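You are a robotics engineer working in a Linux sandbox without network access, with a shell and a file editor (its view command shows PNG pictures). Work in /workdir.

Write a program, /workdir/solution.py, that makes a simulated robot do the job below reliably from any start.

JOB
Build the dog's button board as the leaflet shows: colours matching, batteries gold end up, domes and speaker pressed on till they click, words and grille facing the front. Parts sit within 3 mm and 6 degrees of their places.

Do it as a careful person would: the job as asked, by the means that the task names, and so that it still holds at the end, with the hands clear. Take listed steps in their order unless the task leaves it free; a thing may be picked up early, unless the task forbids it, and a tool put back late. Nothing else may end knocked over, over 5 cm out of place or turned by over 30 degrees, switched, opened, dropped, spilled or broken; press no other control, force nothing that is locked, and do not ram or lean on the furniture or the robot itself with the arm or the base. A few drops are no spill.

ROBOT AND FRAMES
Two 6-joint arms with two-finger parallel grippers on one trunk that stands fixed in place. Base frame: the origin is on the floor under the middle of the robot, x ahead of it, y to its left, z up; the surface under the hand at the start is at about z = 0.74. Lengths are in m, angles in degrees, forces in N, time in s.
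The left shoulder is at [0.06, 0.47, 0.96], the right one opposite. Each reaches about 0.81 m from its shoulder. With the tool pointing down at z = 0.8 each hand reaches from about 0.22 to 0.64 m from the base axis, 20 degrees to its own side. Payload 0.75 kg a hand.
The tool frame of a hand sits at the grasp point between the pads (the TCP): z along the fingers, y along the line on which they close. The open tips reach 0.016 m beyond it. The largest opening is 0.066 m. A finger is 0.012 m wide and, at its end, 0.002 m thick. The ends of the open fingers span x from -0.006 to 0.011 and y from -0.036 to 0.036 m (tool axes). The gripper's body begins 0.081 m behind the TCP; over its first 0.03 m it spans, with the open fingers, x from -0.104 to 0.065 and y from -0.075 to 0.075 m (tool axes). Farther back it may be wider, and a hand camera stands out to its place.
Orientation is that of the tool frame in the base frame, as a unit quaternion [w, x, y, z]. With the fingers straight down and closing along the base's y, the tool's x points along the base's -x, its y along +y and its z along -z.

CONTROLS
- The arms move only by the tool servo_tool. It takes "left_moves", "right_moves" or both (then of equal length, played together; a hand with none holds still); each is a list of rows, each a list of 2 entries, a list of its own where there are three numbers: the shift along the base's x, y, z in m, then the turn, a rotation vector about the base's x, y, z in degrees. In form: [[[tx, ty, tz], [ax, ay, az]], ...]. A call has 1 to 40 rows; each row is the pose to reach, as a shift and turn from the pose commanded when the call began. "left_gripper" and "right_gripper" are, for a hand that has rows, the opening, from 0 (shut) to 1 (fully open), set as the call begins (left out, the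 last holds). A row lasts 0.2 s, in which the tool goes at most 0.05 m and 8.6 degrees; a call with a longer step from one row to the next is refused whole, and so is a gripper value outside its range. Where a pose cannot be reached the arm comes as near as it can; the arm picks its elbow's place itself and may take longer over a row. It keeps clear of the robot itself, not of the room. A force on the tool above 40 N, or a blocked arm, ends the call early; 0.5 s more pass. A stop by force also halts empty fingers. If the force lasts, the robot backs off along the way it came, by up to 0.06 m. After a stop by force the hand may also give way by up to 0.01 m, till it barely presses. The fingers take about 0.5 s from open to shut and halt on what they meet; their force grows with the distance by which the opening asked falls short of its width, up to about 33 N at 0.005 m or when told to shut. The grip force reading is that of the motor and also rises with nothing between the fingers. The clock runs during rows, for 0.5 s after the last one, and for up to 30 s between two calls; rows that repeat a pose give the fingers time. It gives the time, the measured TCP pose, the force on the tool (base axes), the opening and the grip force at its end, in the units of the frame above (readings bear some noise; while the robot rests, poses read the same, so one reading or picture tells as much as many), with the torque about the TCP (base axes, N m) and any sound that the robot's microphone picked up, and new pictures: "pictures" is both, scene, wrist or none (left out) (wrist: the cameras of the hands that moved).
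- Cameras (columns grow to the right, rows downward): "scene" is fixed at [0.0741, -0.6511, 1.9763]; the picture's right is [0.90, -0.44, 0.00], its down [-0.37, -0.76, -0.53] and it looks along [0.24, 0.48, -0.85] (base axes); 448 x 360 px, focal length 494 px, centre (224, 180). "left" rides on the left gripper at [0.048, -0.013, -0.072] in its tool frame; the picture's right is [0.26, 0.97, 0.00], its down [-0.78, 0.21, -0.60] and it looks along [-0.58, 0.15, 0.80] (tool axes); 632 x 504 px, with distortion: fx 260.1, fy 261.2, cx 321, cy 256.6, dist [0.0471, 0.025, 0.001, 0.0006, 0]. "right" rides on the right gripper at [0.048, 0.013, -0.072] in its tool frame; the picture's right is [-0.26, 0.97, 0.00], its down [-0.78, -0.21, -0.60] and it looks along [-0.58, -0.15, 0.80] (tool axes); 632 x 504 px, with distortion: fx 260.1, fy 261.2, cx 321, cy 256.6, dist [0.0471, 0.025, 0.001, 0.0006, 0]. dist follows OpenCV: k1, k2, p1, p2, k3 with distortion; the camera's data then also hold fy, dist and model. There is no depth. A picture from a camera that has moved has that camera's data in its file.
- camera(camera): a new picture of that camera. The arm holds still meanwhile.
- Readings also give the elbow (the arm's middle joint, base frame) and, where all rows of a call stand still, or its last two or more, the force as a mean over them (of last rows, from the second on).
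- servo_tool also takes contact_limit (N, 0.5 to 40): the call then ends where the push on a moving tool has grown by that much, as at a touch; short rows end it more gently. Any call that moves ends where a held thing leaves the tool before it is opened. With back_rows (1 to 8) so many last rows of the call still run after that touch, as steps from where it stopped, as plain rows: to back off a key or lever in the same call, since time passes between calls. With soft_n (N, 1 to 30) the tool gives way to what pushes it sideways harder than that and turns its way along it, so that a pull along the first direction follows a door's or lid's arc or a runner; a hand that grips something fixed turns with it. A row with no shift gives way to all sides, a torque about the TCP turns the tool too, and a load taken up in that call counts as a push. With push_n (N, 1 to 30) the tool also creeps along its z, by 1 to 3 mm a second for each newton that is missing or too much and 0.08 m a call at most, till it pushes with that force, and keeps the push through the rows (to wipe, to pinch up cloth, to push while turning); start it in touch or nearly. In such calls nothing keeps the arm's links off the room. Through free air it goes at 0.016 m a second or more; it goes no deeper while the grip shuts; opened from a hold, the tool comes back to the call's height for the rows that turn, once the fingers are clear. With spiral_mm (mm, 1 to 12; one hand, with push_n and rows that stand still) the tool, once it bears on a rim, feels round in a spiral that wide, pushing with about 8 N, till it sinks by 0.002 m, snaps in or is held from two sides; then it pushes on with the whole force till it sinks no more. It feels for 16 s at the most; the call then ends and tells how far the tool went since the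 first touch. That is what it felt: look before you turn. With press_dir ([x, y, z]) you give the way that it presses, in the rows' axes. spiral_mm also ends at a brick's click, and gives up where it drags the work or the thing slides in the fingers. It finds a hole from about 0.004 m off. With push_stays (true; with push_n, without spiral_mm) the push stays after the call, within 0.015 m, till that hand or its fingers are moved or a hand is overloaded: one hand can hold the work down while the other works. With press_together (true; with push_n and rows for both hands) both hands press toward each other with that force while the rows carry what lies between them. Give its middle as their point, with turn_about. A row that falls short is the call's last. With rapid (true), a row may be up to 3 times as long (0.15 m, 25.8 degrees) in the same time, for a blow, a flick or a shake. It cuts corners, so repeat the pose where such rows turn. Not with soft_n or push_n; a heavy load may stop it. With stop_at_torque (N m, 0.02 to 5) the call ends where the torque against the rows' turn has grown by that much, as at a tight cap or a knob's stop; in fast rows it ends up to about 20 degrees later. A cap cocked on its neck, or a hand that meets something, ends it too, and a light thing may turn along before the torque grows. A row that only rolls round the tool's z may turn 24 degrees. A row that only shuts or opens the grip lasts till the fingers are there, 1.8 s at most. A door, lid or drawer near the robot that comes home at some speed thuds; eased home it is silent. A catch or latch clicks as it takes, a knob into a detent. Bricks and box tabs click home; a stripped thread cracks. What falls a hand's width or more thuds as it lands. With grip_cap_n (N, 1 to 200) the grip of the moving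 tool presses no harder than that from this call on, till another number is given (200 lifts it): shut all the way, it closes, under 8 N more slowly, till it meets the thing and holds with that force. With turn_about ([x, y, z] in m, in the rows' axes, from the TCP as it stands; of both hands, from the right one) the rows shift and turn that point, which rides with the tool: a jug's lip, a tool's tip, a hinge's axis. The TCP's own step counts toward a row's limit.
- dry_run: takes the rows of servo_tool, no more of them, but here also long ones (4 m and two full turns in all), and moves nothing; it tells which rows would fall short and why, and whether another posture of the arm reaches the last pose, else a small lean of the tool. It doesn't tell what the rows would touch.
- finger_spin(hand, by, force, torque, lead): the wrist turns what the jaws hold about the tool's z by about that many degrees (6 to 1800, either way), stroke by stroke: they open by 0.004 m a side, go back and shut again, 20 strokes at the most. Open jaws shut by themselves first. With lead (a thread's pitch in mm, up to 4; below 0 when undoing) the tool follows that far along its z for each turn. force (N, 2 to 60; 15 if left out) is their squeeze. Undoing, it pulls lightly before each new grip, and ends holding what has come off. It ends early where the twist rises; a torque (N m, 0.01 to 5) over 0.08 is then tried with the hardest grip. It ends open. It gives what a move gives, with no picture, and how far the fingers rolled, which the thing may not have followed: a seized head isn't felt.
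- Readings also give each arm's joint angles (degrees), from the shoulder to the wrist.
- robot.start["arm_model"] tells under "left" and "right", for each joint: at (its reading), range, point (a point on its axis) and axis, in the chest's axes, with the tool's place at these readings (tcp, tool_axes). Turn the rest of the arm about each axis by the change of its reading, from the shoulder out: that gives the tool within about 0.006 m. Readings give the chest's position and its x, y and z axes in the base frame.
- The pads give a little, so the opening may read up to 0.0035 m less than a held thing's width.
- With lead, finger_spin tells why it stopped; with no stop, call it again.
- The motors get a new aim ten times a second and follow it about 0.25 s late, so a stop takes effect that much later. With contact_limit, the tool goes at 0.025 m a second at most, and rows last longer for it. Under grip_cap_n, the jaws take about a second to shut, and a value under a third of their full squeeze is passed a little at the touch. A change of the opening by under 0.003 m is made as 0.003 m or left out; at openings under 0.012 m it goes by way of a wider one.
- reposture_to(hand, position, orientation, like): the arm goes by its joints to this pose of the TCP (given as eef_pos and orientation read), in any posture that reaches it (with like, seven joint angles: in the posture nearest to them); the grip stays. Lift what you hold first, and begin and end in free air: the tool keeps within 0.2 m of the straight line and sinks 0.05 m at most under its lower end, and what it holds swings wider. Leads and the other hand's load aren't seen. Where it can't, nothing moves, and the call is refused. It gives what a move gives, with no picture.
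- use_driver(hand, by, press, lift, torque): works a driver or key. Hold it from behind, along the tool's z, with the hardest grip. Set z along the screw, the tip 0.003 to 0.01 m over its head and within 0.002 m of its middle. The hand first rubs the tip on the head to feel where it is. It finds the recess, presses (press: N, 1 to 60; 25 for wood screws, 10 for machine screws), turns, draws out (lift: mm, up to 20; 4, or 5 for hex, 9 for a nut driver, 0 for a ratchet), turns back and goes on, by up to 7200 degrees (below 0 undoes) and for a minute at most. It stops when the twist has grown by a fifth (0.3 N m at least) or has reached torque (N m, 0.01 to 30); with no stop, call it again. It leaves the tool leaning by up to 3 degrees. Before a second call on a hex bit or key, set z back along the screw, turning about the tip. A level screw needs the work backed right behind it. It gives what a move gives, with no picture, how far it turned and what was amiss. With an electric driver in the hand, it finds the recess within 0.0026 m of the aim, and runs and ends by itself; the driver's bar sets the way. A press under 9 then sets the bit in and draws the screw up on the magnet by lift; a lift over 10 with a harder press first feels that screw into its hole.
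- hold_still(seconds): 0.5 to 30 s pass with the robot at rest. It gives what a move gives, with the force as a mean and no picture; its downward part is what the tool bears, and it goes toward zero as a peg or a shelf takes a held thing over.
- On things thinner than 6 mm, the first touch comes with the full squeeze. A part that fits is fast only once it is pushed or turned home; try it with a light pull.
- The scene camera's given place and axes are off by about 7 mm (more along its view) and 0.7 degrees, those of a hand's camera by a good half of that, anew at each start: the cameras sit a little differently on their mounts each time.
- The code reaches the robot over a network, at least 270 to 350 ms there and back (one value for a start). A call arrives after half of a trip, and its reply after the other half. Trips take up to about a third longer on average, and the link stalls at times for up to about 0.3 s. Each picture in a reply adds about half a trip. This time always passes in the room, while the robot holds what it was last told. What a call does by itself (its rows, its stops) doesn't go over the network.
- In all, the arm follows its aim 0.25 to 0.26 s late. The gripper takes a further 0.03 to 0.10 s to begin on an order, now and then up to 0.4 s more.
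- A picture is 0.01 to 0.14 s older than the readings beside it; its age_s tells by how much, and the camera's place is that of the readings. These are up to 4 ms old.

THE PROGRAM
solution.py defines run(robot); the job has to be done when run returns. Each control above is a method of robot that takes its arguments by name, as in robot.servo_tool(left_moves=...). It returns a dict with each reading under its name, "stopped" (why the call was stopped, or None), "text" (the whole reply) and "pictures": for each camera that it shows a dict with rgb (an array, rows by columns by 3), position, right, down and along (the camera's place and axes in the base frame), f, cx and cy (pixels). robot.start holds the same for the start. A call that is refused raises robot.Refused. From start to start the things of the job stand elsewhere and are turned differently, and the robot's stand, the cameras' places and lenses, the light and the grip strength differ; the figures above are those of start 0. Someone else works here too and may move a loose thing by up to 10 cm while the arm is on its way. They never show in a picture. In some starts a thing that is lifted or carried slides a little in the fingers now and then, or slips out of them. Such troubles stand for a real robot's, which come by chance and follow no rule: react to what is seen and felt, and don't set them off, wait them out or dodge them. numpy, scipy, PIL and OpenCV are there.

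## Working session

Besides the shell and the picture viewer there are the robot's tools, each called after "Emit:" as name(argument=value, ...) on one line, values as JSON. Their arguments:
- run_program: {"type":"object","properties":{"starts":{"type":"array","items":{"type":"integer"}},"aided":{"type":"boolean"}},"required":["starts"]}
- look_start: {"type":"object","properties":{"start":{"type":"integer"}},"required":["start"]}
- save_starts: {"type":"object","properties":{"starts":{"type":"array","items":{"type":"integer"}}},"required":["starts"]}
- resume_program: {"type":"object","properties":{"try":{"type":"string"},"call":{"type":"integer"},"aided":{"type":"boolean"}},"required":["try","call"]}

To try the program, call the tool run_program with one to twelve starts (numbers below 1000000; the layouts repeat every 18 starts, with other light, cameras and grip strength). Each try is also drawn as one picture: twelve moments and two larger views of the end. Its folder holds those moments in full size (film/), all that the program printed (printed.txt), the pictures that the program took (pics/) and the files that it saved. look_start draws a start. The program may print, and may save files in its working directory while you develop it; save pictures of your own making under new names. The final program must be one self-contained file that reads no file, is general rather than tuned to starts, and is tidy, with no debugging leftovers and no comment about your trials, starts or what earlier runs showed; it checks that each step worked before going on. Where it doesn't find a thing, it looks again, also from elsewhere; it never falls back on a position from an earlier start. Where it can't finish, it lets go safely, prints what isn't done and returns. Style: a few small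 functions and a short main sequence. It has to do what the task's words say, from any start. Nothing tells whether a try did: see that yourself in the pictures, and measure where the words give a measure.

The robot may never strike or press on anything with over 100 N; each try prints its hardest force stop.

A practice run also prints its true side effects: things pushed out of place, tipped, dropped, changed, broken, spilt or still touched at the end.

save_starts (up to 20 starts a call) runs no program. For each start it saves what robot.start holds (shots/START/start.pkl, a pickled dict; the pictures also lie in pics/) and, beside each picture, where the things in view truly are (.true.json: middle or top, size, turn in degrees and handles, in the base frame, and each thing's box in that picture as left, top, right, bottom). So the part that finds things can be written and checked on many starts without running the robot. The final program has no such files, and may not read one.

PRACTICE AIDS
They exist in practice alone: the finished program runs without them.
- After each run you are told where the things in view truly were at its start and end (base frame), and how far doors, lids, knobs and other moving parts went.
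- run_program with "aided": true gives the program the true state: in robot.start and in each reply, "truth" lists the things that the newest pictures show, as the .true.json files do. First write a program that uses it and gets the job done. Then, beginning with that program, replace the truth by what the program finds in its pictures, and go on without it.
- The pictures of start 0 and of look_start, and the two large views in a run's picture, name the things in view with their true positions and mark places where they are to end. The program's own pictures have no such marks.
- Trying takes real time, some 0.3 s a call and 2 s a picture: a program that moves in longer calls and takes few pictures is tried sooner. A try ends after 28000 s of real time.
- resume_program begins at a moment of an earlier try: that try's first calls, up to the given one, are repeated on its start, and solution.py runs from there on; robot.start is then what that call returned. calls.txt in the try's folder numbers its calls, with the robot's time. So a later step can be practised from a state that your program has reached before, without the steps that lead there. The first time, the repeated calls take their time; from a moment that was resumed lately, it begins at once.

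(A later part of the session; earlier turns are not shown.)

```bash
cd /workdir; cat src/d_board.py src/e_things.py
```

```text
# ---------------------------------------------------------------- the board

TABLE, BOARD_TOP, SOCKET_FLOOR = 740.0, 758.0, 751.0
SOCKETS = np.array([[x, y, SOCKET_FLOOR - TABLE] for x in (18.0, -60.0) for y in (78.0, 0.0, -78.0)])
DISC = rings((22.1, 0))
BOARD = block((-105, 105), (-125, 125), (0, BOARD_TOP - TABLE), 125)
LEAFLET = apply(turn(Y, 32), block((0, 0), (-200, 200), (0, 290), 20))


def discs(shot):
    """Colour and middle of each patch that is sized like a socket's disc and has a dark rim."""
    found = []
    for colour in COLOURS:
        for middle, narrow, wide, _ in shot.blobs(colour, SOCKET_FLOOR):
            rim = shot.sample(shot.project(middle + rings((33, 7)))[None])[0]
            if 32 < narrow and wide < 54 and np.mean(rim.max(1) < 0.75) > 0.8:
                found.append((colour, middle))
    return found


def spot_board(shot):
    """The board's pose and its sockets' colours, if the picture shows all six."""
    found = discs(shot)
    middles = np.array([middle for _, middle in found])
    for right, left in product(middles, repeat=2):
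        yaw = wrap(bearing(left - right) - 90)
        if abs(norm(left - right) - 156) > 20 or abs(yaw) > 45:
            continue
        board = shift(*(left + right) / 2) @ turn(Z, yaw) @ shift(*-SOCKETS[1])
        distance = norm(apply(board, SOCKETS)[:, None] - middles, axis=2)
        colours = [found[k][0] for k in distance.argmin(1)]
        if distance.min(1).max() < 16 and len(set(colours)) == 6:
            return board, dict(zip(colours, SOCKETS))
    return None


def disc_pixel(shot, colour, middle):
    """The exact pixel of a disc's middle, or None if too little of its edge shows."""
    for reach in (5, 2):
        points, normals, pixels, found = shot.edges(*shot.outline(middle + DISC), colour, reach)
        sight = shot.pose[:3, 3] - points
        at_rim = points + sight * (BOARD_TOP - SOCKET_FLOOR) / sight[:, 2:] - middle
        found &= (norm(at_rim[:, :2], axis=1) < 26.5) & shot.sees(points)
        if found.sum() < 34:
            return None
        middle = middle + solve(
            lambda v: ((shot.project(points + v) - pixels) * normals).sum(1)[found] / 0.4, [5, 5, 0])
    return shot.project(middle)


# ---------------------------------------------------------------- the parts

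# Each part has its origin in the middle of its foot, z up its axis and x towards its back.
SOLIDS = {"base": rings((27, 0), (27, 16), (22.3, 21)),
          "battery": rings((7.75, 0), (7.75, 27)),
          "dome": rings((27, 0), (27, 18), (23, 22)),
          "speaker": block((-14, 14), (-45, 45), (0, 46), 14)}
BASE_BODY, COLLAR = rings((26.85, 0.5), (26.85, 15.5)), rings((22.3, 16), (22.3, 20.5))
GOLD_CAP, NUB = rings((7.6, 18), (7.6, 26)), rings((3.0, 27))
RADIUS = {"base": 25, "battery": 8, "dome": 25, "speaker": 17}
UPRIGHT, LYING, ON_END = np.eye(4), turn(Y, -90), turn(X, 90)
SPEAKER_TOPS = [(UPRIGHT, 46, (28, 90)), (LYING, 28, (46, 90)), (ON_END, 90, (28, 46))]
WORDS = dict(zip(COLOURS, ("WALK", "TREAT", "PLAY", "YARD", "WATER", "BED")))


@dataclass(eq=False)
class Thing:
    kind: str
    colour: str
    pose: np.ndarray
    known: bool = False         # its word or grille has been seen
    fitted: bool = False        # it is home in its place on the board

    def __str__(self):
        return f"{self.colour} {self.kind}"

    @property
    def solid(self):
        return apply(self.pose, SOLIDS[self.kind])

    @property
    def middle(self):
        return apply(self.pose, SOLIDS[self.kind][:, 2].max() * np.array([0, 0, 0.5]))[0]

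    @property
    def upright(self):
        return self.pose[2, 2] > 0.9

    @property
    def perched(self):
        return self.solid[:, 2].min() > SOCKET_FLOOR - 2

    @property
    def freedom(self):
        """How far a guess at its pose may be off; a battery may stand on the tray."""
        standing = self.kind != "speaker" and self.upright
        height, lean = (5, 6) if self.perched else (3 * (standing and self.kind == "battery"), 0)
        return np.array([6, 6, height, lean, lean, 10 * (not standing)])

    def overlaps(self, other):
        near = norm((self.middle - other.middle)[:2]) < sum(RADIUS[t.kind] for t in (self, other)) - 1
        return near and (self.kind == other.kind or not (self.perched and other.fitted))

    def traces(self, shot, pose):
        """The edges that it should show at a pose: points, normals, and the colour that ends there."""
        eye = apply(inv(pose), shot.pose[:3, 3])[0]
        if self.kind == "dome":
            points, normals = shot.outline(apply(pose, SOLIDS["dome"]))
            own = apply(inv(pose), points)[:, 2] > (2 if self.fitted else -1)
            yield points[own], normals[own], self.colour
        elif self.kind == "base":
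            body = np.maximum(BASE_BODY, [-99, -99, BOARD_TOP - SOCKET_FLOOR]) if self.fitted else BASE_BODY
            (outer, out), (inner, into) = shot.outline(apply(pose, body)), shot.outline(apply(pose, COLLAR))
            between = shot.project(outer)[:, None] - shot.project(inner)
            beyond, within = (between * into).sum(2).max(1) > 2.5, (between * out[:, None]).sum(2).min(0) > 2.5
            yield outer[beyond], out[beyond], self.colour
            yield inner[within], -into[within], self.colour
        elif self.kind == "battery":
            points, normals = shot.outline(apply(pose, GOLD_CAP))
            own = apply(inv(pose), points)
            shown = (own[:, 2] > 19) | (own[:, :2] @ eye[:2] > -norm(eye))
            yield points[shown], normals[shown], "gold"
            from_above = eye[2] > 0.5 * norm(eye)
            if from_above:
                points, normals = shot.outline(apply(pose, NUB))
                yield points[::2], -normals[::2], "gold"
            if not self.fitted and (self.perched or not from_above):
                points, normals = shot.outline(apply(pose, SOLIDS["battery"]))
                bare = apply(inv(pose), points)[:, 2] < 16
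                yield points[bare], normals[bare], "white"
        else:
            box = SOLIDS["speaker"]
            for axis in (X, Y, Z):
                side = np.clip(eye[axis], box[:, axis].min(), box[:, axis].max())
                if abs(eye[axis] - side) > 0.2 * norm(eye):
                    points, normals = shot.outline(apply(pose, box[box[:, axis] == side]))
                    high = points[:, 2] > BOARD_TOP + 3
                    yield points[high], normals[high], "white"


def fit(thing, shots, spread, reach=6):
    """Move a thing's pose onto the edges in the pictures. Returns the share of them met in each."""
    start, shares = thing.pose, []
    for reach in (reach, 3, 2):
        seen, pose = [], thing.pose
        for shot in shots:
            parts = [shot.edges(*trace, reach) for trace in thing.traces(shot, pose) if len(trace[0])]
            if not parts:
                continue
            points, normals, pixels, found = map(np.concatenate, zip(*parts))
            visible = shot.sees(points)
            if visible.sum() > min(len(points) / 2, 40):
                keep = found & visible
                seen.append((shot, apply(inv(pose), points[keep]), normals[keep], pixels[keep], visible.sum()))
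        if sum(len(entry[1]) for entry in seen) < max(12, 0.3 * sum(entry[-1] for entry in seen)):
            return np.zeros(len(seen))

        def misses(pose):
            return [((shot.project(apply(pose, points)) - pixels) * normals).sum(1)
                    for shot, points, normals, pixels, _ in seen]

        thing.pose = moved(start, solve(lambda v: np.concatenate(misses(moved(start, v))) / (reach / 3), spread))
        shares = [(abs(miss) < 1.2).sum() / entry[-1] for miss, entry in zip(misses(thing.pose), seen)]
    return np.array(shares)


def nearest(shots, thing):
    """The closest pictures that have a thing's place in view."""
    showing = [shot for shot in shots if shot.sees(thing.middle[None])[0]]
    return sorted(showing, key=lambda shot: norm(shot.pose[:3, 3] - thing.middle))[:9]


def colours_at(shots, points):
    """The colours of a set of points in each picture that shows them all."""
    return [shot.sample(shot.project(points)[None])[0] for shot in shots if shot.sees(points).all()]


def lying_battery(shots, cap):
    """Guesses at a battery that lies with its gold end here, the brightest body first."""
    guesses = [shift(*cap) @ turn(Z, yaw) @ LYING @ shift(z=-22) for yaw in range(0, 360, 20)]
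    body = block((7, 7), (-3, 3), (3, 15), 3)
    whiteness = [np.sum([np.percentile(seen.min(1), 20) for seen in colours_at(shots, apply(pose, body))])
                 for pose in guesses]
    return [Thing("battery", "gold", guesses[k]) for k in np.argsort(whiteness)[:-4:-1]]


def resting(kind, way, x, y, yaw=0.0):
    """The pose of a part that rests on the table in this way, with its middle over x, y."""
    points = apply(way, SOLIDS[kind])
    return shift(x, y, TABLE) @ turn(Z, yaw) @ shift(*-points[:, :2].mean(0), -points[:, 2].min()) @ way


def speaker_guesses(shots, floor):
    """Speakers that have their top where most of the pictures show a white patch of that size."""
    whites = [tint(shot.rgb, "white") > WHITE for shot in shots]
    for way, height, size in SPEAKER_TOPS:
        white = average(shots, whites, level_cells(floor + height))
        for share in (0.7, 0.45):
            for contour in cv2.findContours(np.uint8(white > share), cv2.RETR_LIST, cv2.CHAIN_APPROX_SIMPLE)[0]:
                middle, (a, b), angle = cv2.minAreaRect(np.float32(GRID[contour[:, 0, 1], contour[:, 0, 0]]))
                if abs(np.sort([a, b]) - size - 2).max() < 8:
                    pose = resting("speaker", way, *middle, angle + 90 * (a > b))
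                    yield Thing("speaker", "white", shift(z=floor - TABLE) @ pose)


def guesses(shots, floor):
    """Parts resting at the level of floor that the patches of colour in the pictures might be."""
    yield from speaker_guesses(shots, floor)
    for shot, colour in product(shots, COLOURS):
        for middle, narrow, wide, _ in shot.blobs(colour, floor + 11):
            if 36 < narrow < 66 and 46 < wide < 85:
                yield from (Thing(kind, colour, shift(*middle[:2], floor)) for kind in ("dome", "base"))
    for shot in shots:
        for middle, narrow, wide, _ in shot.blobs("gold", floor + 25):
            if 5 < narrow < 20 and wide < 26:
                yield Thing("battery", "gold", shift(*middle[:2], floor))
    for shot in shots:
        for middle, narrow, wide, _ in shot.blobs("gold", floor + 9):
            if 5 < narrow < 18 and 11 < wide < 24:
                yield from lying_battery(shots, middle - [0, 0, 1.3])


def top_matches(thing, shots):
    """Whether the top is as it should be: a dome's has its colour, a base's has not."""
    tops = colours_at(shots, apply(thing.pose, rings((17, 21))))
    coloured = [np.mean(tint(top[None], thing.colour) > 0.25 * top.max(1)) > 0.6 for top in tops]
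    return thing.kind not in ("base", "dome") or (3 * sum(coloured) > len(tops)) == (thing.kind == "dome")


def wanted(thing, things):
    """Whether a thing could be one of the kit's parts that are not yet among the things."""
    alike = sum(str(other) == str(thing) for other in things)
    return alike < (6 if thing.kind == "battery" else 1) and not any(map(thing.overlaps, things))


def detect(shots, candidates, known):
    """The known things, and those of the candidates that at least two pictures agree on."""
    found, sure = [], list(known)
    for thing in candidates:
        if wanted(thing, known) and not any(map(thing.overlaps, sure)):
            near = nearest(shots, thing)
            shares = fit(thing, near, thing.freedom)
            good = shares > 0.55
            if good.sum() >= 2 and max(good.mean(), shares.mean()) >= 0.5 and top_matches(thing, near):
                found.append((shares.sum() / (len(shares) + 1), thing))
                sure += [thing] * bool(found[-1][0] > 0.62)
    things = list(known)
    for _, thing in sorted(found, key=lambda entry: -entry[0]):
        things += [thing] * wanted(thing, things)
    return things


def lettering(word):
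    """A rough picture of a word, cut to its letters."""
    ink = cv2.putText(np.zeros((100, 400), np.uint8), word, (20, 75), cv2.FONT_HERSHEY_SIMPLEX, 2, 255, 9)
    x, y, width, height = cv2.boundingRect(ink)
    return ink[y:y + height, x:x + width].astype(np.float32)


def read_word(dome, shots):
    """Turn a dome's pose to suit the word on its top. Returns whether that could be read."""
    face = block((22, -22), (22, -22), (22, 22), 0.4)
    inside, inks = norm(face[:, :2], axis=1) < 21.5, []
    for shot in shots:
        eye = apply(inv(dome.pose), shot.pose[:3, 3])[0] - [0, 0, 22]
        if eye[2] > 0.35 * norm(eye) and shot.sees(apply(dome.pose, rings((19, 22)))).all():
            rgb = shot.sample(shot.project(apply(dome.pose, face))[None])[0]
            inks.append(norm(rgb - np.median(rgb[inside], axis=0), axis=1) * inside * eye[2] / (eye @ eye))
    if not inks:
        return False
    ink = np.sum(inks, axis=0).reshape(111, 111).astype(np.float32)
    ink = np.clip(3 * ink / np.percentile(ink, 97) - 1, 0, 1)

    def turned(angle):
        return cv2.warpAffine(ink, cv2.getRotationMatrix2D((55, 55), -float(angle), 1), ink.shape)

    angle = max(np.arange(-90, 90, 0.5), key=lambda a: (np.diff(turned(a).sum(1)) ** 2).sum())
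    level = turned(angle)
    rows = level.sum(1) > 0.25 * level.sum(1).max()
    word = level[rows][:, slice(*np.flatnonzero(level[rows].sum(0) > 2)[[0, -1]])]
    pattern = cv2.resize(lettering(WORDS[dome.colour]), word.shape[::-1], interpolation=cv2.INTER_AREA)
    ahead, reverse = (np.corrcoef(cv2.GaussianBlur(w, (0, 0), 1.5).ravel(), pattern.ravel())[0, 1]
                      for w in (word, word[::-1, ::-1].copy()))
    if max(ahead, reverse) < 0.3:
        return False
    dome.pose = dome.pose @ turn(Z, angle + 180 * (reverse > ahead))
    return True


def read_grille(speaker, shots):
    """Turn the speaker's pose to suit the grille, high on its front. Returns whether that was seen."""
    flips = shift(z=23) @ np.array([UPRIGHT, turn(X, 180), turn(Y, 180), turn(Z, 180)]) @ shift(z=-23)
    face = block((-14, -14), (-32, 32), (6, 40), 0.5)
    for shot, pose in product(shots, speaker.pose @ flips):
        eye = apply(inv(pose), shot.pose[:3, 3])[0] - [-14, 0, 23]
        if -eye[0] > 0.3 * norm(eye) and shot.sees(apply(pose, face)).mean() > 0.9:
            light = shot.sample(shot.project(apply(pose, face))[None])[0].mean(1).reshape(129, 69)
            ripple = abs(light / cv2.blur(light, (1, 19)) - 1)
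            low, middle, high = (np.median(ripple[:, k:k + 14].mean(1)) for k in (0, 27, 54))
            if min(middle, high) > max(0.03, 2 * low):
                speaker.pose = pose
                return True
    return False


def landmarks(shot, board, things, window):
    """Numbers and pixels of the sockets' discs, then of the things, that a picture shows well."""
    for colour, middle in discs(shot):
        if norm(middle - apply(board.pose, board.sockets[colour])[0]) < window:
            pixel = disc_pixel(shot, colour, middle)
            if pixel is not None:
                yield list(board.sockets).index(colour), pixel
    for number, thing in enumerate(things, len(SOCKETS)):
        thing = replace(thing)
        if shot.sees(thing.solid).all() and fit(thing, [shot], (6, 6, 0, 0, 0, 0)).sum() > 0.85:
            yield number, shot.project(thing.middle)


def calibrate(arms, shots, board, things, window):
    """Find the arms' errors and the board's pose that make all the pictures agree."""
    seen = [(shot, list(landmarks(shot, board, things, window))) for shot in shots]
    seen = [(shot, *map(np.array, zip(*marks))) for shot, marks in seen if marks]
    middles = np.reshape([thing.middle for thing in things], (-1, 3))

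    def misses(v):
        errors = dict(zip(arms, (v[6:24], v[24:42])))
        points = np.vstack([apply(moved(board.pose, v[:6]), SOCKETS),
                            middles + v[42:].reshape(-1, 3)])
        return np.concatenate([shot.project(points[numbers], shot.placed(errors[shot.arm])) - pixels
                               for shot, numbers, pixels in seen]).ravel() * 12 / window

    arm_spread = [0.7, 0.5, 0.4, 2.5, 2, 3] + [4, 4, 4, 0.3, 0.3, 0.3] + [2, 2, 2, 0.3, 0.3, 0]
    v = solve(misses, [20, 20, 0.3, 0, 0, 5] + 2 * arm_spread + len(things) * [10, 10, 0])
    board.pose, arms[0].errors, arms[1].errors = moved(board.pose, v[:6]), v[6:24], v[24:42]
    for shot in shots:
        shot.locate()
```

```bash
cd /workdir; cat src/f_plan.py src/g_moves.py
```

```text
# ---------------------------------------------------------------- room to move

MARGINS = (0, 2, 5, 9, 14)
PALM = np.vstack([block((-35, 20), (-75, 75), (-73, -97), 15), block((38, 65), (-26, 26), (-70, -95), 14),
                  block((-104, -60), (-22, 22), (-88, -135), 15), block((-38, 38), (-38, 38), (-100, -230), 26)])


def hand(opening):
    return np.vstack([*fingers(opening), PALM])


def raise_to(heights, points):
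    """Enter a convex body into a height map."""
    hull = cv2.convexHull(np.round((points[:, 1::-1] - GRID[0, 0, ::-1]) / CELL).astype(np.int32))
    inside = cv2.fillConvexPoly(np.zeros(heights.shape, np.uint8), hull, 1) > 0
    heights[inside] = np.maximum(heights[inside], points[:, 2].max())


def fixtures(leaflet):
    """Heights of the table, the robot's stand and the leaflet that leans behind the board."""
    local = (GRID - leaflet[:2, 3]) @ leaflet[:2, :2]
    heights = TABLE + np.clip(1.6 * (local[..., 0] + 5), 0, 330) * (abs(local[..., 1]) < 212)
    heights[GRID[..., 0] < 178] = 836
    heights[np.hypot(GRID[..., 0] - 60, abs(GRID[..., 1]) - 470) < 110] = 1000
    return heights


def find_leaflet(shots, board):
    """The pose of the leaflet's foot, from its white edge behind the board."""
    xs, ys = np.arange(104, 220), np.arange(-300, 301, 4)
    points = apply(board, np.array(list(product(xs, ys, [0]))))
    light = average(shots, [tint(shot.rgb, "white") for shot in shots], points).reshape(len(xs), -1)
    edge = light[4:] > 1.15 * light[:-4]
    fronts = xs[2 + (edge & (light[4:] > 1.1)).argmax(0)]
    left, right = (np.median(fronts[abs(ys - y) < 70]) for y in (100, -100))
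    foot = np.interp(ys, (-300, 300), (2 * right - left, 2 * left - right))
    along = (edge & (abs(xs[2:-2, None] - foot) < 6)).any(0)
    cover = np.convolve(along, np.ones(103), "same")
    if cover.max() < 60:
        raise Trouble("the leaflet was not found")
    middle = np.median(ys[cover == cover.max()])
    return board @ shift((left + right) / 2, middle) @ turn(Z, np.degrees((right - left) / 200))


def find_clutter(shots, board, leaflet, things):
    """Where the table is bare, and the heights of what stands on it besides the parts."""
    greys, colours = [], []
    for shot in shots:
        light, coloured = shot.rgb.max(-1), np.ptp(shot.rgb, axis=-1) > 0.27 * shot.rgb.max(-1)
        odd, coloured = np.uint8(coloured | (light < 0.6) | (light > WHITE)), np.uint8(coloured)
        for thing, mask in product(things, (odd, coloured)):
            shot.blank(mask, 1.15 * (thing.solid - thing.middle) + thing.middle)
        shot.blank(coloured, apply(board, BOARD))
        greys.append(1 - odd)
        colours.append(coloured)
    cells, heights = level_cells(TABLE), fixtures(leaflet)
    raise_to(heights, apply(board, BOARD))
    grey = average(shots, greys, cells)
    bare = cv2.medianBlur(np.uint8(grey > 0.4), 5) > 0
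    from_board = GRID - board[:2, 3]
    rows = (bare * (abs(from_board[..., Y]) < 300)).sum(1) * CELL
    edge = GRID[(rows < 120) & (from_board[:, 0, X] < -150), 0, X].max(initial=0)       # the table's front
    solid = ~bare & (GRID[..., X] > edge + 16) & (heights == TABLE)
    clutter = TABLE + solid * np.where(np.isnan(grey), 120, 7)
    for height in range(12, 130, 12):
        solid[solid] = average(shots, colours, cells[solid] + [0, 0, height]) > 0.7
        body = cv2.morphologyEx(np.uint8(solid), cv2.MORPH_OPEN, None)
        clutter = np.maximum(clutter, cv2.dilate(body, None, iterations=height // 30) * (TABLE + height + 12))
    patches = cv2.connectedComponents(np.uint8(bare & (GRID[..., X] > edge + 4) & (heights == TABLE)), None, 4)[1]
    beside = patches[(norm(from_board, axis=-1) < 250) & (patches > 0)]
    return np.isin(patches, beside), clutter


class Terrain:
    """A height map that tells how much room the hand has."""

    def __init__(self, heights):
        self.heights = heights
        sizes = [1 + 2 * round(margin / CELL) for margin in MARGINS]
        self.levels = [cv2.dilate(np.float32(heights), cv2.getStructuringElement(cv2.MORPH_ELLIPSE, (s, s))).ravel()
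                       for s in sizes]

    def room(self, poses, points, headroom=np.inf):
        """The widest margin that points of the tool keep at each pose; -1 where they touch."""
        world = apply(poses.astype(np.float32), points.astype(np.float32))
        i, j = (np.clip(((world[..., k] - GRID[0, 0, k]) / CELL + 0.5).astype(int), 0, GRID.shape[k] - 1)
                for k in (X, Y))
        cells, room = i * GRID.shape[1] + j, np.full(poses.shape[:-2], -1.0)
        for margin, level in zip(MARGINS, self.levels):
            room[(world[..., 2] > level[cells] + np.minimum(margin, headroom)).all(-1)] = margin
        return room


def route(arm, terrain, end, points):
    """The lowest clear way to a pose: up, across and down."""
    start = arm.tool()
    halfway = arm.path(start, end, 10)
    halfway = halfway[len(halfway) // 2]
    for margin in (14, 5):
        for height, back in sorted(product((0, 15, 30, 50, 75, 105, 140, 190), (0, 70, 150)), key=sum):
            level = min(start[2, 3], end[2, 3]) + height
            stops = [arm.raised(pose, max(level - pose[2, 3], 0), b)
                     for pose, b in ((start, 0), (halfway, back), (end, 0))]
            way = np.concatenate([arm.path(*stops[:2], 12), arm.path(*stops[1:], 12)])
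            q = arm.joints(way)
            if abs(np.diff(q, axis=0)).max() < 30 and terrain.room(way, points).min() >= margin:
                return stops + [end]
    raise Trouble("there is no clear way to a place")


def lookout(arm, terrain, target, distance, azimuth, tilt, ray):
    """A clear pose, near the one asked for, whose camera has the target at `ray` degrees from the fingers."""
    options = np.array(list(product((1, 1.2, 1.45), range(-60, 61, 15), range(-10, 41, 5), (0, 15, 28))))
    scale, more_swing, more_tilt, more_ray = options.T
    sight = turn(Y, -np.minimum(ray + more_ray, 40))[:, :3, 2] * (distance * scale)[:, None]
    poses = (shift(*target) @ downward(azimuth + more_swing, tilt + more_tilt)
             @ shift(*(np.array([-48, 0, 72]) - sight).T))
    cost = 60 * (scale - 1) + abs(more_swing) / 2 + abs(more_tilt) + more_ray / 2
    reachable = ~np.isnan(arm.joints(poses, SPARE)[:, 0])
    poses, cost = poses[reachable], cost[reachable]
    clear = terrain.room(poses, hand(OPEN)) >= 14
    if not clear.any():
        raise Trouble("there is no place to look from")
    return poses[clear][cost[clear].argmin()]


# ---------------------------------------------------------------- choosing grips

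PAD = shift(-2.5, 0, -13)       # the tool, from the middle of the fingertips
GRIP_HEIGHTS = {"base": 12.5, "battery": 17.0, "dome": 10.0}
ENTRY = {"base": 7.0, "battery": 17.0, "dome": 5.0, "speaker": 7.0}     # how far a part goes in
LEANS = np.array([8, 8, 11, 11])        # the speaker goes in leaning, more so where its slot is far off
WAYS = {"base": [UPRIGHT], "dome": [UPRIGHT], "battery": [UPRIGHT, LYING],
        "speaker": [UPRIGHT, ON_END, inv(ON_END)]}


@dataclass
class Move:
    arm: Arm
    grip: np.ndarray        # the tool's pose in the part's frame
    width: float
    target: np.ndarray      # the part's pose where it is let go
    final: bool
    cost: float

    @property
    def tool(self):
        return self.target @ self.grip


def grips(kind):
    """Poses of the tool in a part's frame, and the part's width between the fingers."""
    if kind != "speaker":
        ways = [(tilt, 0) for tilt in (range(-150, 151, 5) if kind == "battery" else range(-45, 56, 5))]
        ways += product((45, 50, 55), (7, 13) * (kind != "battery"))    # short of the middle, for far parts
        azimuth, tilt, short = np.array([(azimuth, *way) for azimuth in range(0, 360, 10) for way in ways]).T
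        higher = abs(tilt) / 18 * (kind == "base")      # so that a tilted fingertip clears the board
        poses = turn(Z, azimuth) @ shift(-short, 0, GRIP_HEIGHTS[kind] + higher) @ downward(0, tilt) @ PAD
        return poses, np.full(len(poses), np.ptp(SOLIDS[kind][:, 0]))
    offset, azimuth, tilt = np.array(list(product((-30, -15, 0, 15, 30), (90, -90), range(-180, 180, 10)))).T
    across_faces = shift(0, offset, 27) @ downward(azimuth, tilt) @ PAD
    across_height = shift(0, offset, 23) @ turn(Y, 90) @ downward(azimuth, tilt) @ PAD
    return np.concatenate([across_faces, across_height]), np.repeat([28.0, 46.0], len(offset))


def jaws(width):
    """How far to open for a part of this width."""
    return min(width + 14, OPEN)


def effort(arm, terrain, tools, width):
    """How awkward each pose of the tool is for an arm; inf where it is out of reach or touches."""
    q, costs = arm.joints(tools, SPARE), np.full(len(tools), np.inf)
    reachable = np.flatnonzero(~np.isnan(q[:, 0]))
    above = arm.joints(arm.raised(tools[reachable], HOVER + 10), SPARE / 2)
    reachable = reachable[abs(above - q[reachable]).max(1) < 30]
    for k in np.array_split(reachable, 1 + len(reachable) // 2000):
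        palm = terrain.room(tools[k], PALM)
        k, palm = k[palm >= 5], palm[palm >= 5]
        tips = terrain.room(tools[k], np.vstack(fingers(jaws(width))), headroom=0.5)
        stretch = np.maximum(48 - q[k, 2], 0) / 10 + np.maximum(q[k, 1] - 65.5, 0)
        lean = 3 * (1 + tools[k, 2, 2])
        costs[k] = np.where(tips >= 2, stretch + lean + abs(q[k, 5]) / 300 + 8 / (palm + 3) + 6 / (tips + 3), np.inf)
    return costs


def efforts(arms, terrain, kind, places, poses, widths):
    """The effort for each place of a part, each arm and each grip."""
    costs = np.full((len(places), len(arms), len(poses)), np.inf)
    upwards = np.einsum("pi,gij->pgj", places[:, 2, :3], poses[:, :3, :3])
    for width in set(widths):
        p, g = np.nonzero((upwards[..., Z] < -0.45) & (abs(upwards[..., Y]) < 0.32) & (widths == width))
        tools = places[p] @ poses[g]
        keys = (tools.reshape(-1, 16) @ np.sqrt(np.arange(2, 18))).round(6)
        _, first, same = np.unique(keys, return_index=True, return_inverse=True)
        for a, arm in enumerate(arms):
            costs[p, a, g] = effort(arm, terrain, tools[first], width)[same]
    pads = (poses @ inv(PAD))[:, :3, 3]
    off_middle = norm(pads[:, :2], axis=1) / (100 if kind == "speaker" else 4)
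    return costs + off_middle + (pads[:, Z].max() - pads[:, Z]) / 20


def free_spots(bare, heights, size, arms):
    """Places with room for a part: many between the arms, and a few nearer to each."""
    room = CELL * cv2.distanceTransform(np.uint8(bare & (heights <= TABLE)), cv2.DIST_L2, 5)
    reach = np.array([norm(GRID - arm.shoulder[:2], axis=-1) for arm in arms])
    spots = []
    for distance in [reach.max(0)] * 14 + [abs(reach[0] - 480), abs(reach[1] - 480)] * 3:
        merit = np.where(room > size + 4, 2 * np.minimum(room, size + 14) - distance, -np.inf)
        if merit.max() > -np.inf:
            spots.append(GRID.reshape(-1, 2)[merit.argmax()])
            room[norm(GRID - spots[-1], axis=-1) < 22] = 0
    return spots


def rests(bench, thing, terrain):
    """Poses in which a part could be set down on the table to be gripped anew."""
    size, step = (48, 20) if thing.kind == "speaker" else (RADIUS[thing.kind] + 2, 10)
    ways = WAYS[thing.kind][:1 if thing.upright else None]
    spots = free_spots(bench.bare, terrain.heights, size, bench.arms)
    return np.array([resting(thing.kind, way, *spot, yaw)
                     for way, spot, yaw in product(ways, spots, range(0, 360, step))])


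def first_grips(bench, thing, terrain, holding):
    """A part's grips, their widths, and the effort for each arm to take it by them now."""
    poses, widths = grips(thing.kind)
    if holding:
        costs = np.full((len(bench.arms), len(poses) + 1), np.inf)
        costs[bench.arms.index(holding.arm), -1] = 0
        return np.r_[poses, [holding.grip]], np.r_[widths, holding.width], costs
    costs = efforts(bench.arms, terrain, thing.kind, thing.pose[None], poses, widths)[0]
    for arm, tool in bench.failed:
        costs[bench.arms.index(arm)] += 3 * (norm((thing.pose @ poses - tool) * [50, 50, 50, 1], axis=(1, 2)) < 25)
    return poses, widths, costs


def corner_first(seat):
    """Poses of the speaker with one front corner lowest, and a little inside the slot's corner."""
    side = np.resize([1, -1], len(LEANS))
    return seat @ shift(-12, 43 * side) @ turn(Y, -LEANS) @ turn(X, -3 * side) @ shift(14, -45 * side)


def plan(bench, thing, holding=None):
    """The next move on a part's cheapest way to a seat, by way of the table if need be."""
    terrain, seats, leans = bench.terrain(thing), bench.board.seats(thing), np.zeros(1)
    if thing.kind == "speaker":
        seats, leans = corner_first(seats), LEANS - LEANS[0]
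    poses, widths, taking = first_grips(bench, thing, terrain, holding)
    direct = efforts(bench.arms, terrain, thing.kind, shift(z=ENTRY[thing.kind] / 2) @ seats, poses, widths)
    direct += leans[:, None, None] / 3
    places, total = seats, taking + direct + (np.inf if thing.kind == "speaker" and not thing.known else 0)
    if total.min() > 8:
        stops = rests(bench, thing, terrain)
        staging, onward = efforts(bench.arms, terrain, thing.kind, stops, poses, widths), direct.min(0)
        for _ in range(3):
            via = staging + 3 + (staging + onward).min((1, 2), keepdims=True)
            onward = np.minimum(onward, via.min(0))
        places, total = np.concatenate([seats, stops]), np.concatenate([total, taking + via])
    p, a, g = np.unravel_index(total.argmin(), total.shape)
    return Move(bench.arms[a], poses[g], widths[g], places[p], p < len(seats), total[p, a, g])
```

```bash
cd /workdir; cat src/h_bench.py src/dev_log.py; cat tmp/rp.py tmp/t30.py tmp/sm.sh
```

```text
# ---------------------------------------------------------------- the work bench

# Views for the left arm, mirrored for the right: x and y from the board, distance, azimuth, tilt, ray.
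BOARD_VIEWS = [(-21, 0, 300, 40, 0, 30), (-21, 0, 260, 5, -5, 38), (-21, 0, 230, -15, 15, 8),
               (-21, 0, 250, -45, 28, 8), (-21, 0, 280, -45, -20, 40), (-21, 0, 250, -80, 20, 8),
               (-21, 0, 250, -95, 0, 36), (-21, 0, 260, -145, -15, 8)]
TABLE_VIEWS = [(-200, 40, 280, -20, -20, 12), (-190, 130, 260, 15, 5, 10), (-200, 230, 300, -10, -20, 12),
               (-190, 300, 260, 10, 0, 14), (-190, 400, 300, -25, -20, 12), (-70, 370, 280, 20, -20, 12),
               (-60, 220, 260, 0, -15, 12), (50, 250, 280, 10, 0, 10), (110, 380, 300, -20, -15, 14)]
SECOND_VIEWS = [(x, y, 230, 25, -10, 22) for x, y in ((-180, 0), (-170, 140), (-170, 270), (-50, 290), (80, 310))]
SEATS = {"base": 0.0, "battery": 4.0, "dome": 16.0}     # a part's foot above its socket's floor
SLOT = np.array([78.15, 0.0, SOCKET_FLOOR - TABLE])
SUNK = {"base": 3.5, "battery": 8.5, "dome": 4.5, "speaker": 5.5}       # lower than this, it is in
COUNTS = {"base": 6, "battery": 6, "dome": 6, "speaker": 1}


class Board:
    """The board, its sockets by colour, and the parts fitted to it, which move with it."""

    def __init__(self, pose, sockets):
        self.pose, self.sockets, self.parts = pose, sockets, []
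        self.clicked = set()        # the names of the parts that were heard to click home
        self.pressed = []           # a name for each hard press that gave no click

    @property
    def slot(self):
        return self.pose @ shift(*SLOT)

    def traces(self, shot, pose):
        for colour, socket in self.sockets.items():
            stack = [part for part in self.parts if part.colour == colour]
            if stack:
                yield from stack[-1].traces(shot, pose @ shift(*socket) @ shift(z=SEATS[stack[-1].kind]))
            else:
                yield *shot.outline(apply(pose, socket + DISC)), colour

    def spot(self, shots):
        """Rough poses that put at least four sockets under patches of their colours."""
        for shot in shots:
            patches = [(socket, middle) for colour, socket in self.sockets.items()
                       for middle, narrow, wide, _ in shot.blobs(colour, BOARD_TOP + 6) if 32 < narrow and wide < 85]
            for (a, at), (b, bt) in combinations(patches, 2):
                pose = shift(*at[:2], self.pose[Z, 3]) @ turn(Z, bearing(bt - at) - bearing(b - a)) @ shift(*-a[:2])
                if sum(norm((apply(pose, socket)[0] - middle)[:2]) < 12 for socket, middle in patches) >= 4:
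                    yield pose

    def follow(self, shots):
        """Keep up with the board as it slides. Returns False if the pictures show that it has gone."""
        before, found = self.pose, False
        for self.pose in chain([before], self.spot(shots)):
            shares = fit(self, shots, (3, 3, 0.5, 0, 0, 1.5), 12)
            if found := max(shares, default=0) > 0.45:
                break
        self.pose = shift(z=before[Z, 3] - self.pose[Z, 3]) @ self.pose if found else before
        for part in self.parts:
            part.pose = self.pose @ inv(before) @ part.pose
        return found or not len(shares)

    def covers(self, thing):
        return (abs(apply(inv(self.pose), thing.middle)[0, :2]) < BOARD[-1, :2]).all()

    def seats(self, thing):
        """The free poses in which a part would be in its place."""
        if thing.kind == "speaker":
            return self.slot[None]
        taken = [part.pose[:3, 3] for part in self.parts if part.kind == thing.kind and part is not thing]
        seats = [self.pose @ shift(*socket) @ shift(z=SEATS[thing.kind])
                 for colour, socket in self.sockets.items() if thing.colour in (colour, "gold")]
        yaws = [0] if thing.kind == "dome" else range(0, 360, 10)
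        return np.array([seat @ turn(Z, yaw) for seat in seats for yaw in yaws
                         if all(norm(seat[:3, 3] - place) > 20 for place in taken)])

    def seat(self, thing):
        """The seat that is nearest to a part."""
        return min(self.seats(thing), key=lambda seat: norm(gap(seat, thing.pose)))

    def fault(self, thing):
        """What keeps a part from being home: it is "out", "high" or "askew"; or None."""
        miss = gap(self.seat(thing), thing.pose)
        tilt = norm((thing.pose - self.pose)[:3, Z]) * 180 / np.pi
        if (norm(miss[:2]) > 3.5 or miss[Z] > SUNK[thing.kind] or tilt > (8 if thing.kind == "battery" else 4)
                or thing.kind == "speaker" and abs(miss[5]) > 5):
            return "out"
        if thing.kind in ("base", "battery"):
            return "high" if miss[Z] > 3.5 else None
        if str(thing) not in self.clicked and self.pressed.count(str(thing)) < 3:
            return "high"
        return "askew" if thing.kind == "dome" and (abs(miss[5]) > 3 or not thing.known) else None


class Bench:
    """The two arms, and what is known of the table before them."""

    def __init__(self, robot):
        self.arms = [Arm(robot, side) for side in ("left", "right")]
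        self.busy = set(self.arms)
        self.things, self.leaflet = [], None
        self.failed = []        # arms and tool poses of the grips that came to nothing
        self.heights = np.full(GRID.shape[:2], TABLE + 210)
        for arm in self.arms:
            arm.relax()

    def terrain(self, *without):
        heights = self.heights.copy()
        if self.leaflet is not None:
            raise_to(heights, apply(self.board.pose, BOARD))
        for thing in self.things:
            if thing not in without:
                raise_to(heights, thing.solid)
        return Terrain(heights)

    def park(self, arm):
        home = shift(330, arm.shoulder[1], 1030) @ downward(0, 0)
        arm.move(*route(arm, self.terrain(), home, hand(OPEN)), step=40)
        self.busy.discard(arm)

    def go(self, arm, pose, terrain, points, **options):
        """Take one arm to a pose, with the other out of its way."""
        for other in self.busy - {arm}:
            self.park(other)
        self.busy.add(arm)
        arm.move(*route(arm, terrain, pose, points), step=40, **options)

    def look(self, arm, target, distance, azimuth, tilt, ray):
        terrain = self.terrain()
        pose = lookout(arm, terrain, target, distance, azimuth, tilt, ray)
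        self.go(arm, pose, terrain, hand(OPEN), opening=OPEN)
        shot = Shot(arm)
        return shot if self.leaflet is None else shot.without(apply(self.leaflet, LEAFLET))

    def looks(self, views):
        """The pictures of those views that an arm can get to."""
        shots = []
        for view in views:
            with suppress(Trouble):
                shots.append(self.look(*view))
        return shots

    def overlook(self, *arms):
        """Pictures of the whole board."""
        middle = apply(self.board.pose, SOCKETS).mean(0)
        return self.looks((arm, middle, 270, arm.heading(middle) / 2, 12, 10) for arm in arms)

    def tour(self, views):
        """Pictures from both hands of the places round the board."""
        return self.looks((arm, (self.board.pose @ shift(x, side * y))[:3, 3], distance, side * azimuth, tilt, ray)
                          for arm, side in zip(self.arms, (1, -1)) for x, y, distance, azimuth, tilt, ray in views)

    def circle(self, target, distance):
        """Pictures of a place from four sides."""
        arm = min(self.arms, key=lambda arm: norm(arm.shoulder - target))
        return self.looks((arm, target, distance, arm.heading(target) + swing, tilt, ray)
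                          for swing, tilt, ray in ((0, 15, 10), (50, 0, 28), (0, -15, 10), (-50, 0, 28)))

    def find_board(self):
        for distance, y, x in product((380, 440), (70, -60, 200), (490, 400, 580)):
            with suppress(Trouble):
                found = spot_board(self.look(self.arms[0], np.array([x, y, TABLE]), distance, -15, 15, 8))
                if found:
                    return Board(*found)
        raise Trouble("the board was not found")

    def survey(self):
        """Look the table over, calibrate the arms on it, and find the parts."""
        board = self.board = self.find_board()
        self.heights = np.maximum(fixtures(board.pose @ shift(120)), TABLE + 100)
        shots = self.tour(BOARD_VIEWS + TABLE_VIEWS)
        for window in (40, 8):
            calibrate(self.arms, shots, board, [], window)
        leaflet = inv(board.pose) @ find_leaflet(shots, board.pose)
        masked = [shot.without(apply(board.pose @ leaflet, LEAFLET)) for shot in shots]
        self.things = detect(masked, guesses(masked, TABLE), [])
        calibrate(self.arms, shots, board, [thing for thing in self.things if thing.kind in ("base", "dome")], 6)
        self.leaflet = board.pose @ leaflet
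        shots = [shot.without(apply(self.leaflet, LEAFLET)) for shot in shots]
        self.update(shots)
        if any(map(self.missing, COUNTS)):
            shots += self.tour(SECOND_VIEWS)
            self.update(shots)
        self.bare, clutter = find_clutter(shots, board.pose, self.leaflet, self.things)
        self.heights = np.maximum(clutter, fixtures(self.leaflet))

    def update(self, shots):
        """Bring the list of loose parts into line with new pictures."""
        self.board.follow(shots)
        for thing in [thing for thing in self.things if not thing.fitted]:
            shares = fit(thing, nearest(shots, thing), thing.freedom)
            if len(shares) > 1 and shares.max() < 0.5:
                self.things.remove(thing)
        perched = [thing for floor in (BOARD_TOP - 3, BOARD_TOP + 12) for thing in guesses(shots, floor)]
        perched += [Thing("speaker", "white", self.board.slot @ shift(z=2) @ turn(Y, lean)) for lean in (0, -12, 12)]
        self.things = detect(shots, [*guesses(shots, TABLE), *filter(self.board.covers, perched)], self.things)
        for thing in self.things:
            if thing.kind == "dome" and not thing.fitted:
                thing.known |= read_word(thing, nearest(shots, thing))

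    def doubt(self, kind):
        """Forget the loose parts of a kind, and the low clutter round them, which may have been seen wrongly."""
        for thing in self.loose(kind):
            self.things.remove(thing)
            low = (norm(GRID - thing.middle[:2], axis=-1) < 80) & (self.heights < TABLE + 40)
            self.heights[low] = fixtures(self.leaflet)[low]

    def loose(self, kind):
        return [thing for thing in self.things if thing.kind == kind and not thing.fitted]

    def missing(self, kind):
        return COUNTS[kind] - sum(thing.kind == kind for thing in self.things)

    def due(self, kind):
        """How many parts of a kind are still to be fitted."""
        return len(self.loose(kind)) + self.missing(kind)

    def search(self, kind, place):
        """Look for the missing parts of a kind: round a place first, then all over the table."""
        looks = (lambda: self.circle(place, 240), lambda: self.tour(BOARD_VIEWS[2::2] + TABLE_VIEWS),
                 lambda: self.tour(SECOND_VIEWS))
        for look in looks:
            if self.missing(kind):
                self.update(look())




# ================= development wrapper (not part of the final program)
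import pickle as _pickle, time as _time, traceback as _tb
_f = open('dbg.txt', 'w')
np.set_printoptions(precision=1, suppress=True, linewidth=220)
def dbg(*a): _f.write(' '.join(str(x) for x in a) + '\n'); _f.flush()
LOG, STATES, _B = [], [], []
class Spy:
    def __init__(s, robot): s.r = robot; s.start = robot.start; s.Refused = robot.Refused; LOG.append(('start', {}, robot.start))
    def __getattr__(s, n):
        def f(**kw):
            o = getattr(s.r, n)(**kw); c = dict(o)
            c['pictures'] = {k: {**p, 'rgb': cv2.imencode('.png', p['rgb'], [cv2.IMWRITE_PNG_COMPRESSION, 1])[1]} for k, p in (o.get('pictures') or {}).items()}
            LOG.append((n, kw, c))
            if o.get('heard'): dbg('      heard', len(LOG) - 1, o['heard'])
            return o
        return f
def _state(b):
    return dict(k=len(LOG) - 1, arms=[{k: copy(v) for k, v in a.__dict__.items() if k not in ('robot', 'reply')} for a in b.arms], busy=[a.side for a in b.busy],
                things=[dict(t.__dict__) for t in b.things], board=b.board.pose, sockets=b.board.sockets, leaflet=b.leaflet, clicked=set(b.board.clicked))
def _truth(thing):
    for n, kw, o in LOG[::-1]:
        if o.get('pictures'):
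            T = [t for t in o.get('truth') or [] if thing.kind in t['name'] and (thing.kind in ('battery', 'speaker') or thing.colour in t['name'])]
            B = [t for t in o.get('truth') or [] if t['name'] == 'button board']
            if not T: return ''
            t = min(T, key=lambda t: norm(np.array(t['centre']) * 1000 - thing.middle)); y = lambda t: [v for k, v in t.items() if 'yaw' in k or 'turn' in k]
            return f"true {np.array(t['centre']) * 1000} {y(t)} board {np.array(B[0]['centre']) * 1000 if B else ''} {y(B[0]) if B else ''}"
def _wrap(owner, name, after=None, before=None):
    old = owner[name] if isinstance(owner, dict) else getattr(owner, name)
    def new(*a, **k):
        s = before(*a, **k) if before else None
        r = old(*a, **k)
        if after: after(s, r, *a, **k)
        return r
    owner.__setitem__(name, new) if isinstance(owner, dict) else setattr(owner, name, new)
_G, _V = globals(), [False]
def _desc(a, T):
    az = bearing(T[:3, 1]) - 90; tilt = np.degrees(np.arctan2(T[:2, 2] @ [np.cos(np.radians(az)), np.sin(np.radians(az))], -T[2, 2]))
    return f'({T[0,3]:.0f},{T[1,3]:.0f}) az{wrap(az):.0f} t{tilt:.0f} J3 {a.joints(T)[2]:.0f}'
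def _adv(b, t, m):
    STATES.append(_state(b)); _V[0] = True
    dbg('##', len(LOG) - 1, t, b.board.fault(t), m.arm.side, _desc(m.arm, t.pose @ m.grip), '->', _desc(m.arm, m.target @ m.grip), 'FINAL' if m.final else 'stage', round(m.cost, 1), 'lean', np.degrees(np.arccos(min(m.target[2, 2], 1))).round(), 'cpu', round(_time.process_time()))
_wrap(_G, 'advance', lambda s, r, b, t, m: dbg('   => fitted', t.fitted, b.board.fault(t)), _adv)
_wrap(_G, 'fit', lambda s, r, t, shots, *a: _V[0] and dbg('    fit', len(LOG) - 1, 'board' if isinstance(t, Board) else t, np.round(r * 100), gap(s, t.pose)), lambda t, *a: t.pose)
_wrap(_G, 'read_word', lambda s, r, t, shots: _V[0] and dbg('    word', r, gap(s, t.pose)[5].round(1)), lambda t, *a: t.pose)
_wrap(_G, 'read_grille', lambda s, r, t, shots: dbg('    grille', len(LOG) - 1, r, t.pose[:3, 0], t.pose[:3, 2]))
_wrap(_G, 'measure', lambda s, r, b, t, shots: dbg('    measure', len(LOG) - 1, t, r, gap(b.seat(t), t.pose), b.fault(t), _truth(t)))
_wrap(_G, 'put', lambda s, r, b, t, m, **k: dbg('    PUT' if r else '    RIM', len(LOG) - 1, t, k, turn(Z, -m.arm.heading(m.tool[:3, 3]))[:3, :3] @ gap(m.tool, m.arm.tool())[:3], gap(m.tool, m.arm.tool())[3:]))
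_wrap(_G, 'carry', lambda s, r, b, t, m: r or dbg('    RECARRY', len(LOG) - 1))
_wrap(_G, 'plan', lambda s, r, b, t, holding=None: holding and dbg('    REPLAN', len(LOG) - 1, r.final, r.cost))
_wrap(_G, 'review', None, lambda b, k: dbg('  review', len(LOG) - 1, k))
_wrap(Board, 'follow', lambda s, r, b, shots: r or dbg('    BOARDLOST', len(LOG) - 1))
_C = []
def _descend(s, r, a, goal, depth=0):
    R = turn(Z, -a.heading(goal[:3, 3]))[:3, :3]
    def e(t): h = (t - goal)[2, 3]; return np.r_[(R @ (t - a.over(goal, h))[:3, 3])[:2], h]
    dbg('    descend', len(LOG) - 1, r, 'J3', a.q[2].round(), *[e(t) for t in _C[s:]], 'rot', gap(goal, a.tool())[3:], 'Fz', a.force[2], 'open', round(a.opening, 1))
_wrap(Arm, 'step', lambda s, r, a, q: _C.append(a.tool()))
_wrap(Arm, 'descend', _descend, lambda *a: len(_C))
def _push(s, r, a, n=None, **k):
    s, first = s; h = a.heading(s[:3, 3]); R = turn(Z, -h)[:3, :3]; o = LOG[-2][2]
    dbg('    push' if n else '    FEEL', len(LOG) - 2, n or k, 'went', R @ gap(s, a.tool())[:3], gap(s, a.tool())[3:], 'Fz', [e[2][a.side + '_force'][2] for e in LOG[first:]], 'F', R @ o[a.side + '_force'], (o['stopped'] or '')[:80])
_wrap(Arm, 'slide', lambda s, r, a, x, y: dbg('    slide', len(LOG) - 1, np.r_[x, y], gap(s, a.tool()), a.force), lambda a, *x: a.tool())
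_wrap(_G, 'draw_near', lambda s, r, b: dbg('## drawn', len(LOG) - 1, s[:3, 3], gap(s, b.board.pose)), lambda b: b.board.pose)
_wrap(Arm, 'push', _push, lambda a, *x, **k: (a.tool(), len(LOG)))
_wrap(Arm, 'feel', _push, lambda a, *x, **k: (a.tool(), len(LOG)))
def _upd(b, shots): _V[0] = False
_wrap(Bench, 'update', lambda s, r, b, shots: dbg('  update', len(LOG) - 1, len(shots), [sum(t.kind == k for t in b.things) for k in SOLIDS], [(str(t), t.middle, t.pose[2, 2].round(2)) for t in b.things if not t.fitted and (t.perched or not t.upright)], 'cpu', round(_time.process_time())), _upd)
_wrap(Bench, '__init__', lambda s, r, b, robot: _B.append(b))
_print = print
def print(*a): _print(*[str(x)[:70] for x in a]); dbg('!!', len(LOG) - 1, *a, [f'{f.name}:{f.lineno}' for x in a if isinstance(x, Exception) for f in _tb.extract_tb(x.__traceback__) if f.name != 'new'])
_run = run
def run(robot):
    try: _run(Spy(robot))
    except Exception: _print('CRASH', _tb.format_exc()[-900:]); dbg('!! CRASH', _tb.format_exc())
    finally:
        b = _B[0]; STATES.append(_state(b))
        _pickle.dump((LOG, dict(states=STATES, heights=b.heights, bare=getattr(b, 'bare', None))), open('log.pkl', 'wb'))
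        _print('fitted', [sum(t.kind == k and t.fitted for t in b.things) for k in SOLIDS], 'calls', len(LOG))
# replay a logged run against the current source
_rest=None
src=open('tmp/ov.py').read().replace("exec(open('tmp/off.py').read())",open('tmp/off.py').read().replace("Arm.rest=lambda *a,**k:None",""))
exec(src)
class Replay:
    class Refused(Exception): pass
    def __init__(s,run): s.LOG,s.extra=readlog(run);s.start=s.LOG[0][2];s.k=0
    def __getattr__(s,n):
        def f(**kw):
            s.k+=1;m,kw0,o=s.LOG[s.k];assert m==n and ('pictures' in kw)==('pictures' in kw0),(s.k,m,n)
            o=dict(o);o['pictures']={c:{**p,'rgb':cv2.imdecode(p['rgb'],1)} for c,p in o['pictures'].items()};return o
        return f
exec(open('tmp/rp.py').read()); exec(open('tmp/t25.py').read().split("if __name__")[0].split('\n',1)[1])
ims=[]
for run in sys.argv[2:]:
    r=Replay(run);b=Bench(r);t0=time.process_time()
    try: b.survey()
    except AssertionError as e: print(run,'diverged',e,[sum(t.kind==k for t in b.things) for k in SOLIDS]);continue
    t=b.loose('speaker')[0]
    print(run,r.k,[sum(t.kind==k for t in b.things) for k in SOLIDS],round(time.process_time()-t0),t.middle,t.pose[2,:3],min(plan(b,x).cost for x in b.loose('base')),flush=True)
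    ims.append(cv2.resize(hm(b,t),None,fx=.66,fy=.66,interpolation=cv2.INTER_AREA))
sheet(ims,1,sys.argv[1])
#!/bin/bash
# summary of odd events in runs
for d in "$@"; do echo "== $d"; grep -h "RIM\|!!\|RECARRY\|REPLAN\|BOARDLOST\|^## .*\(high\|askew\)\|  update\|measure.*\(False\|out\)\|FEEL\|drawn" runs/$d/dbg.txt | sed 's/np.float64//g; s/array//g' | cut -c1-${W:-190}; done
```

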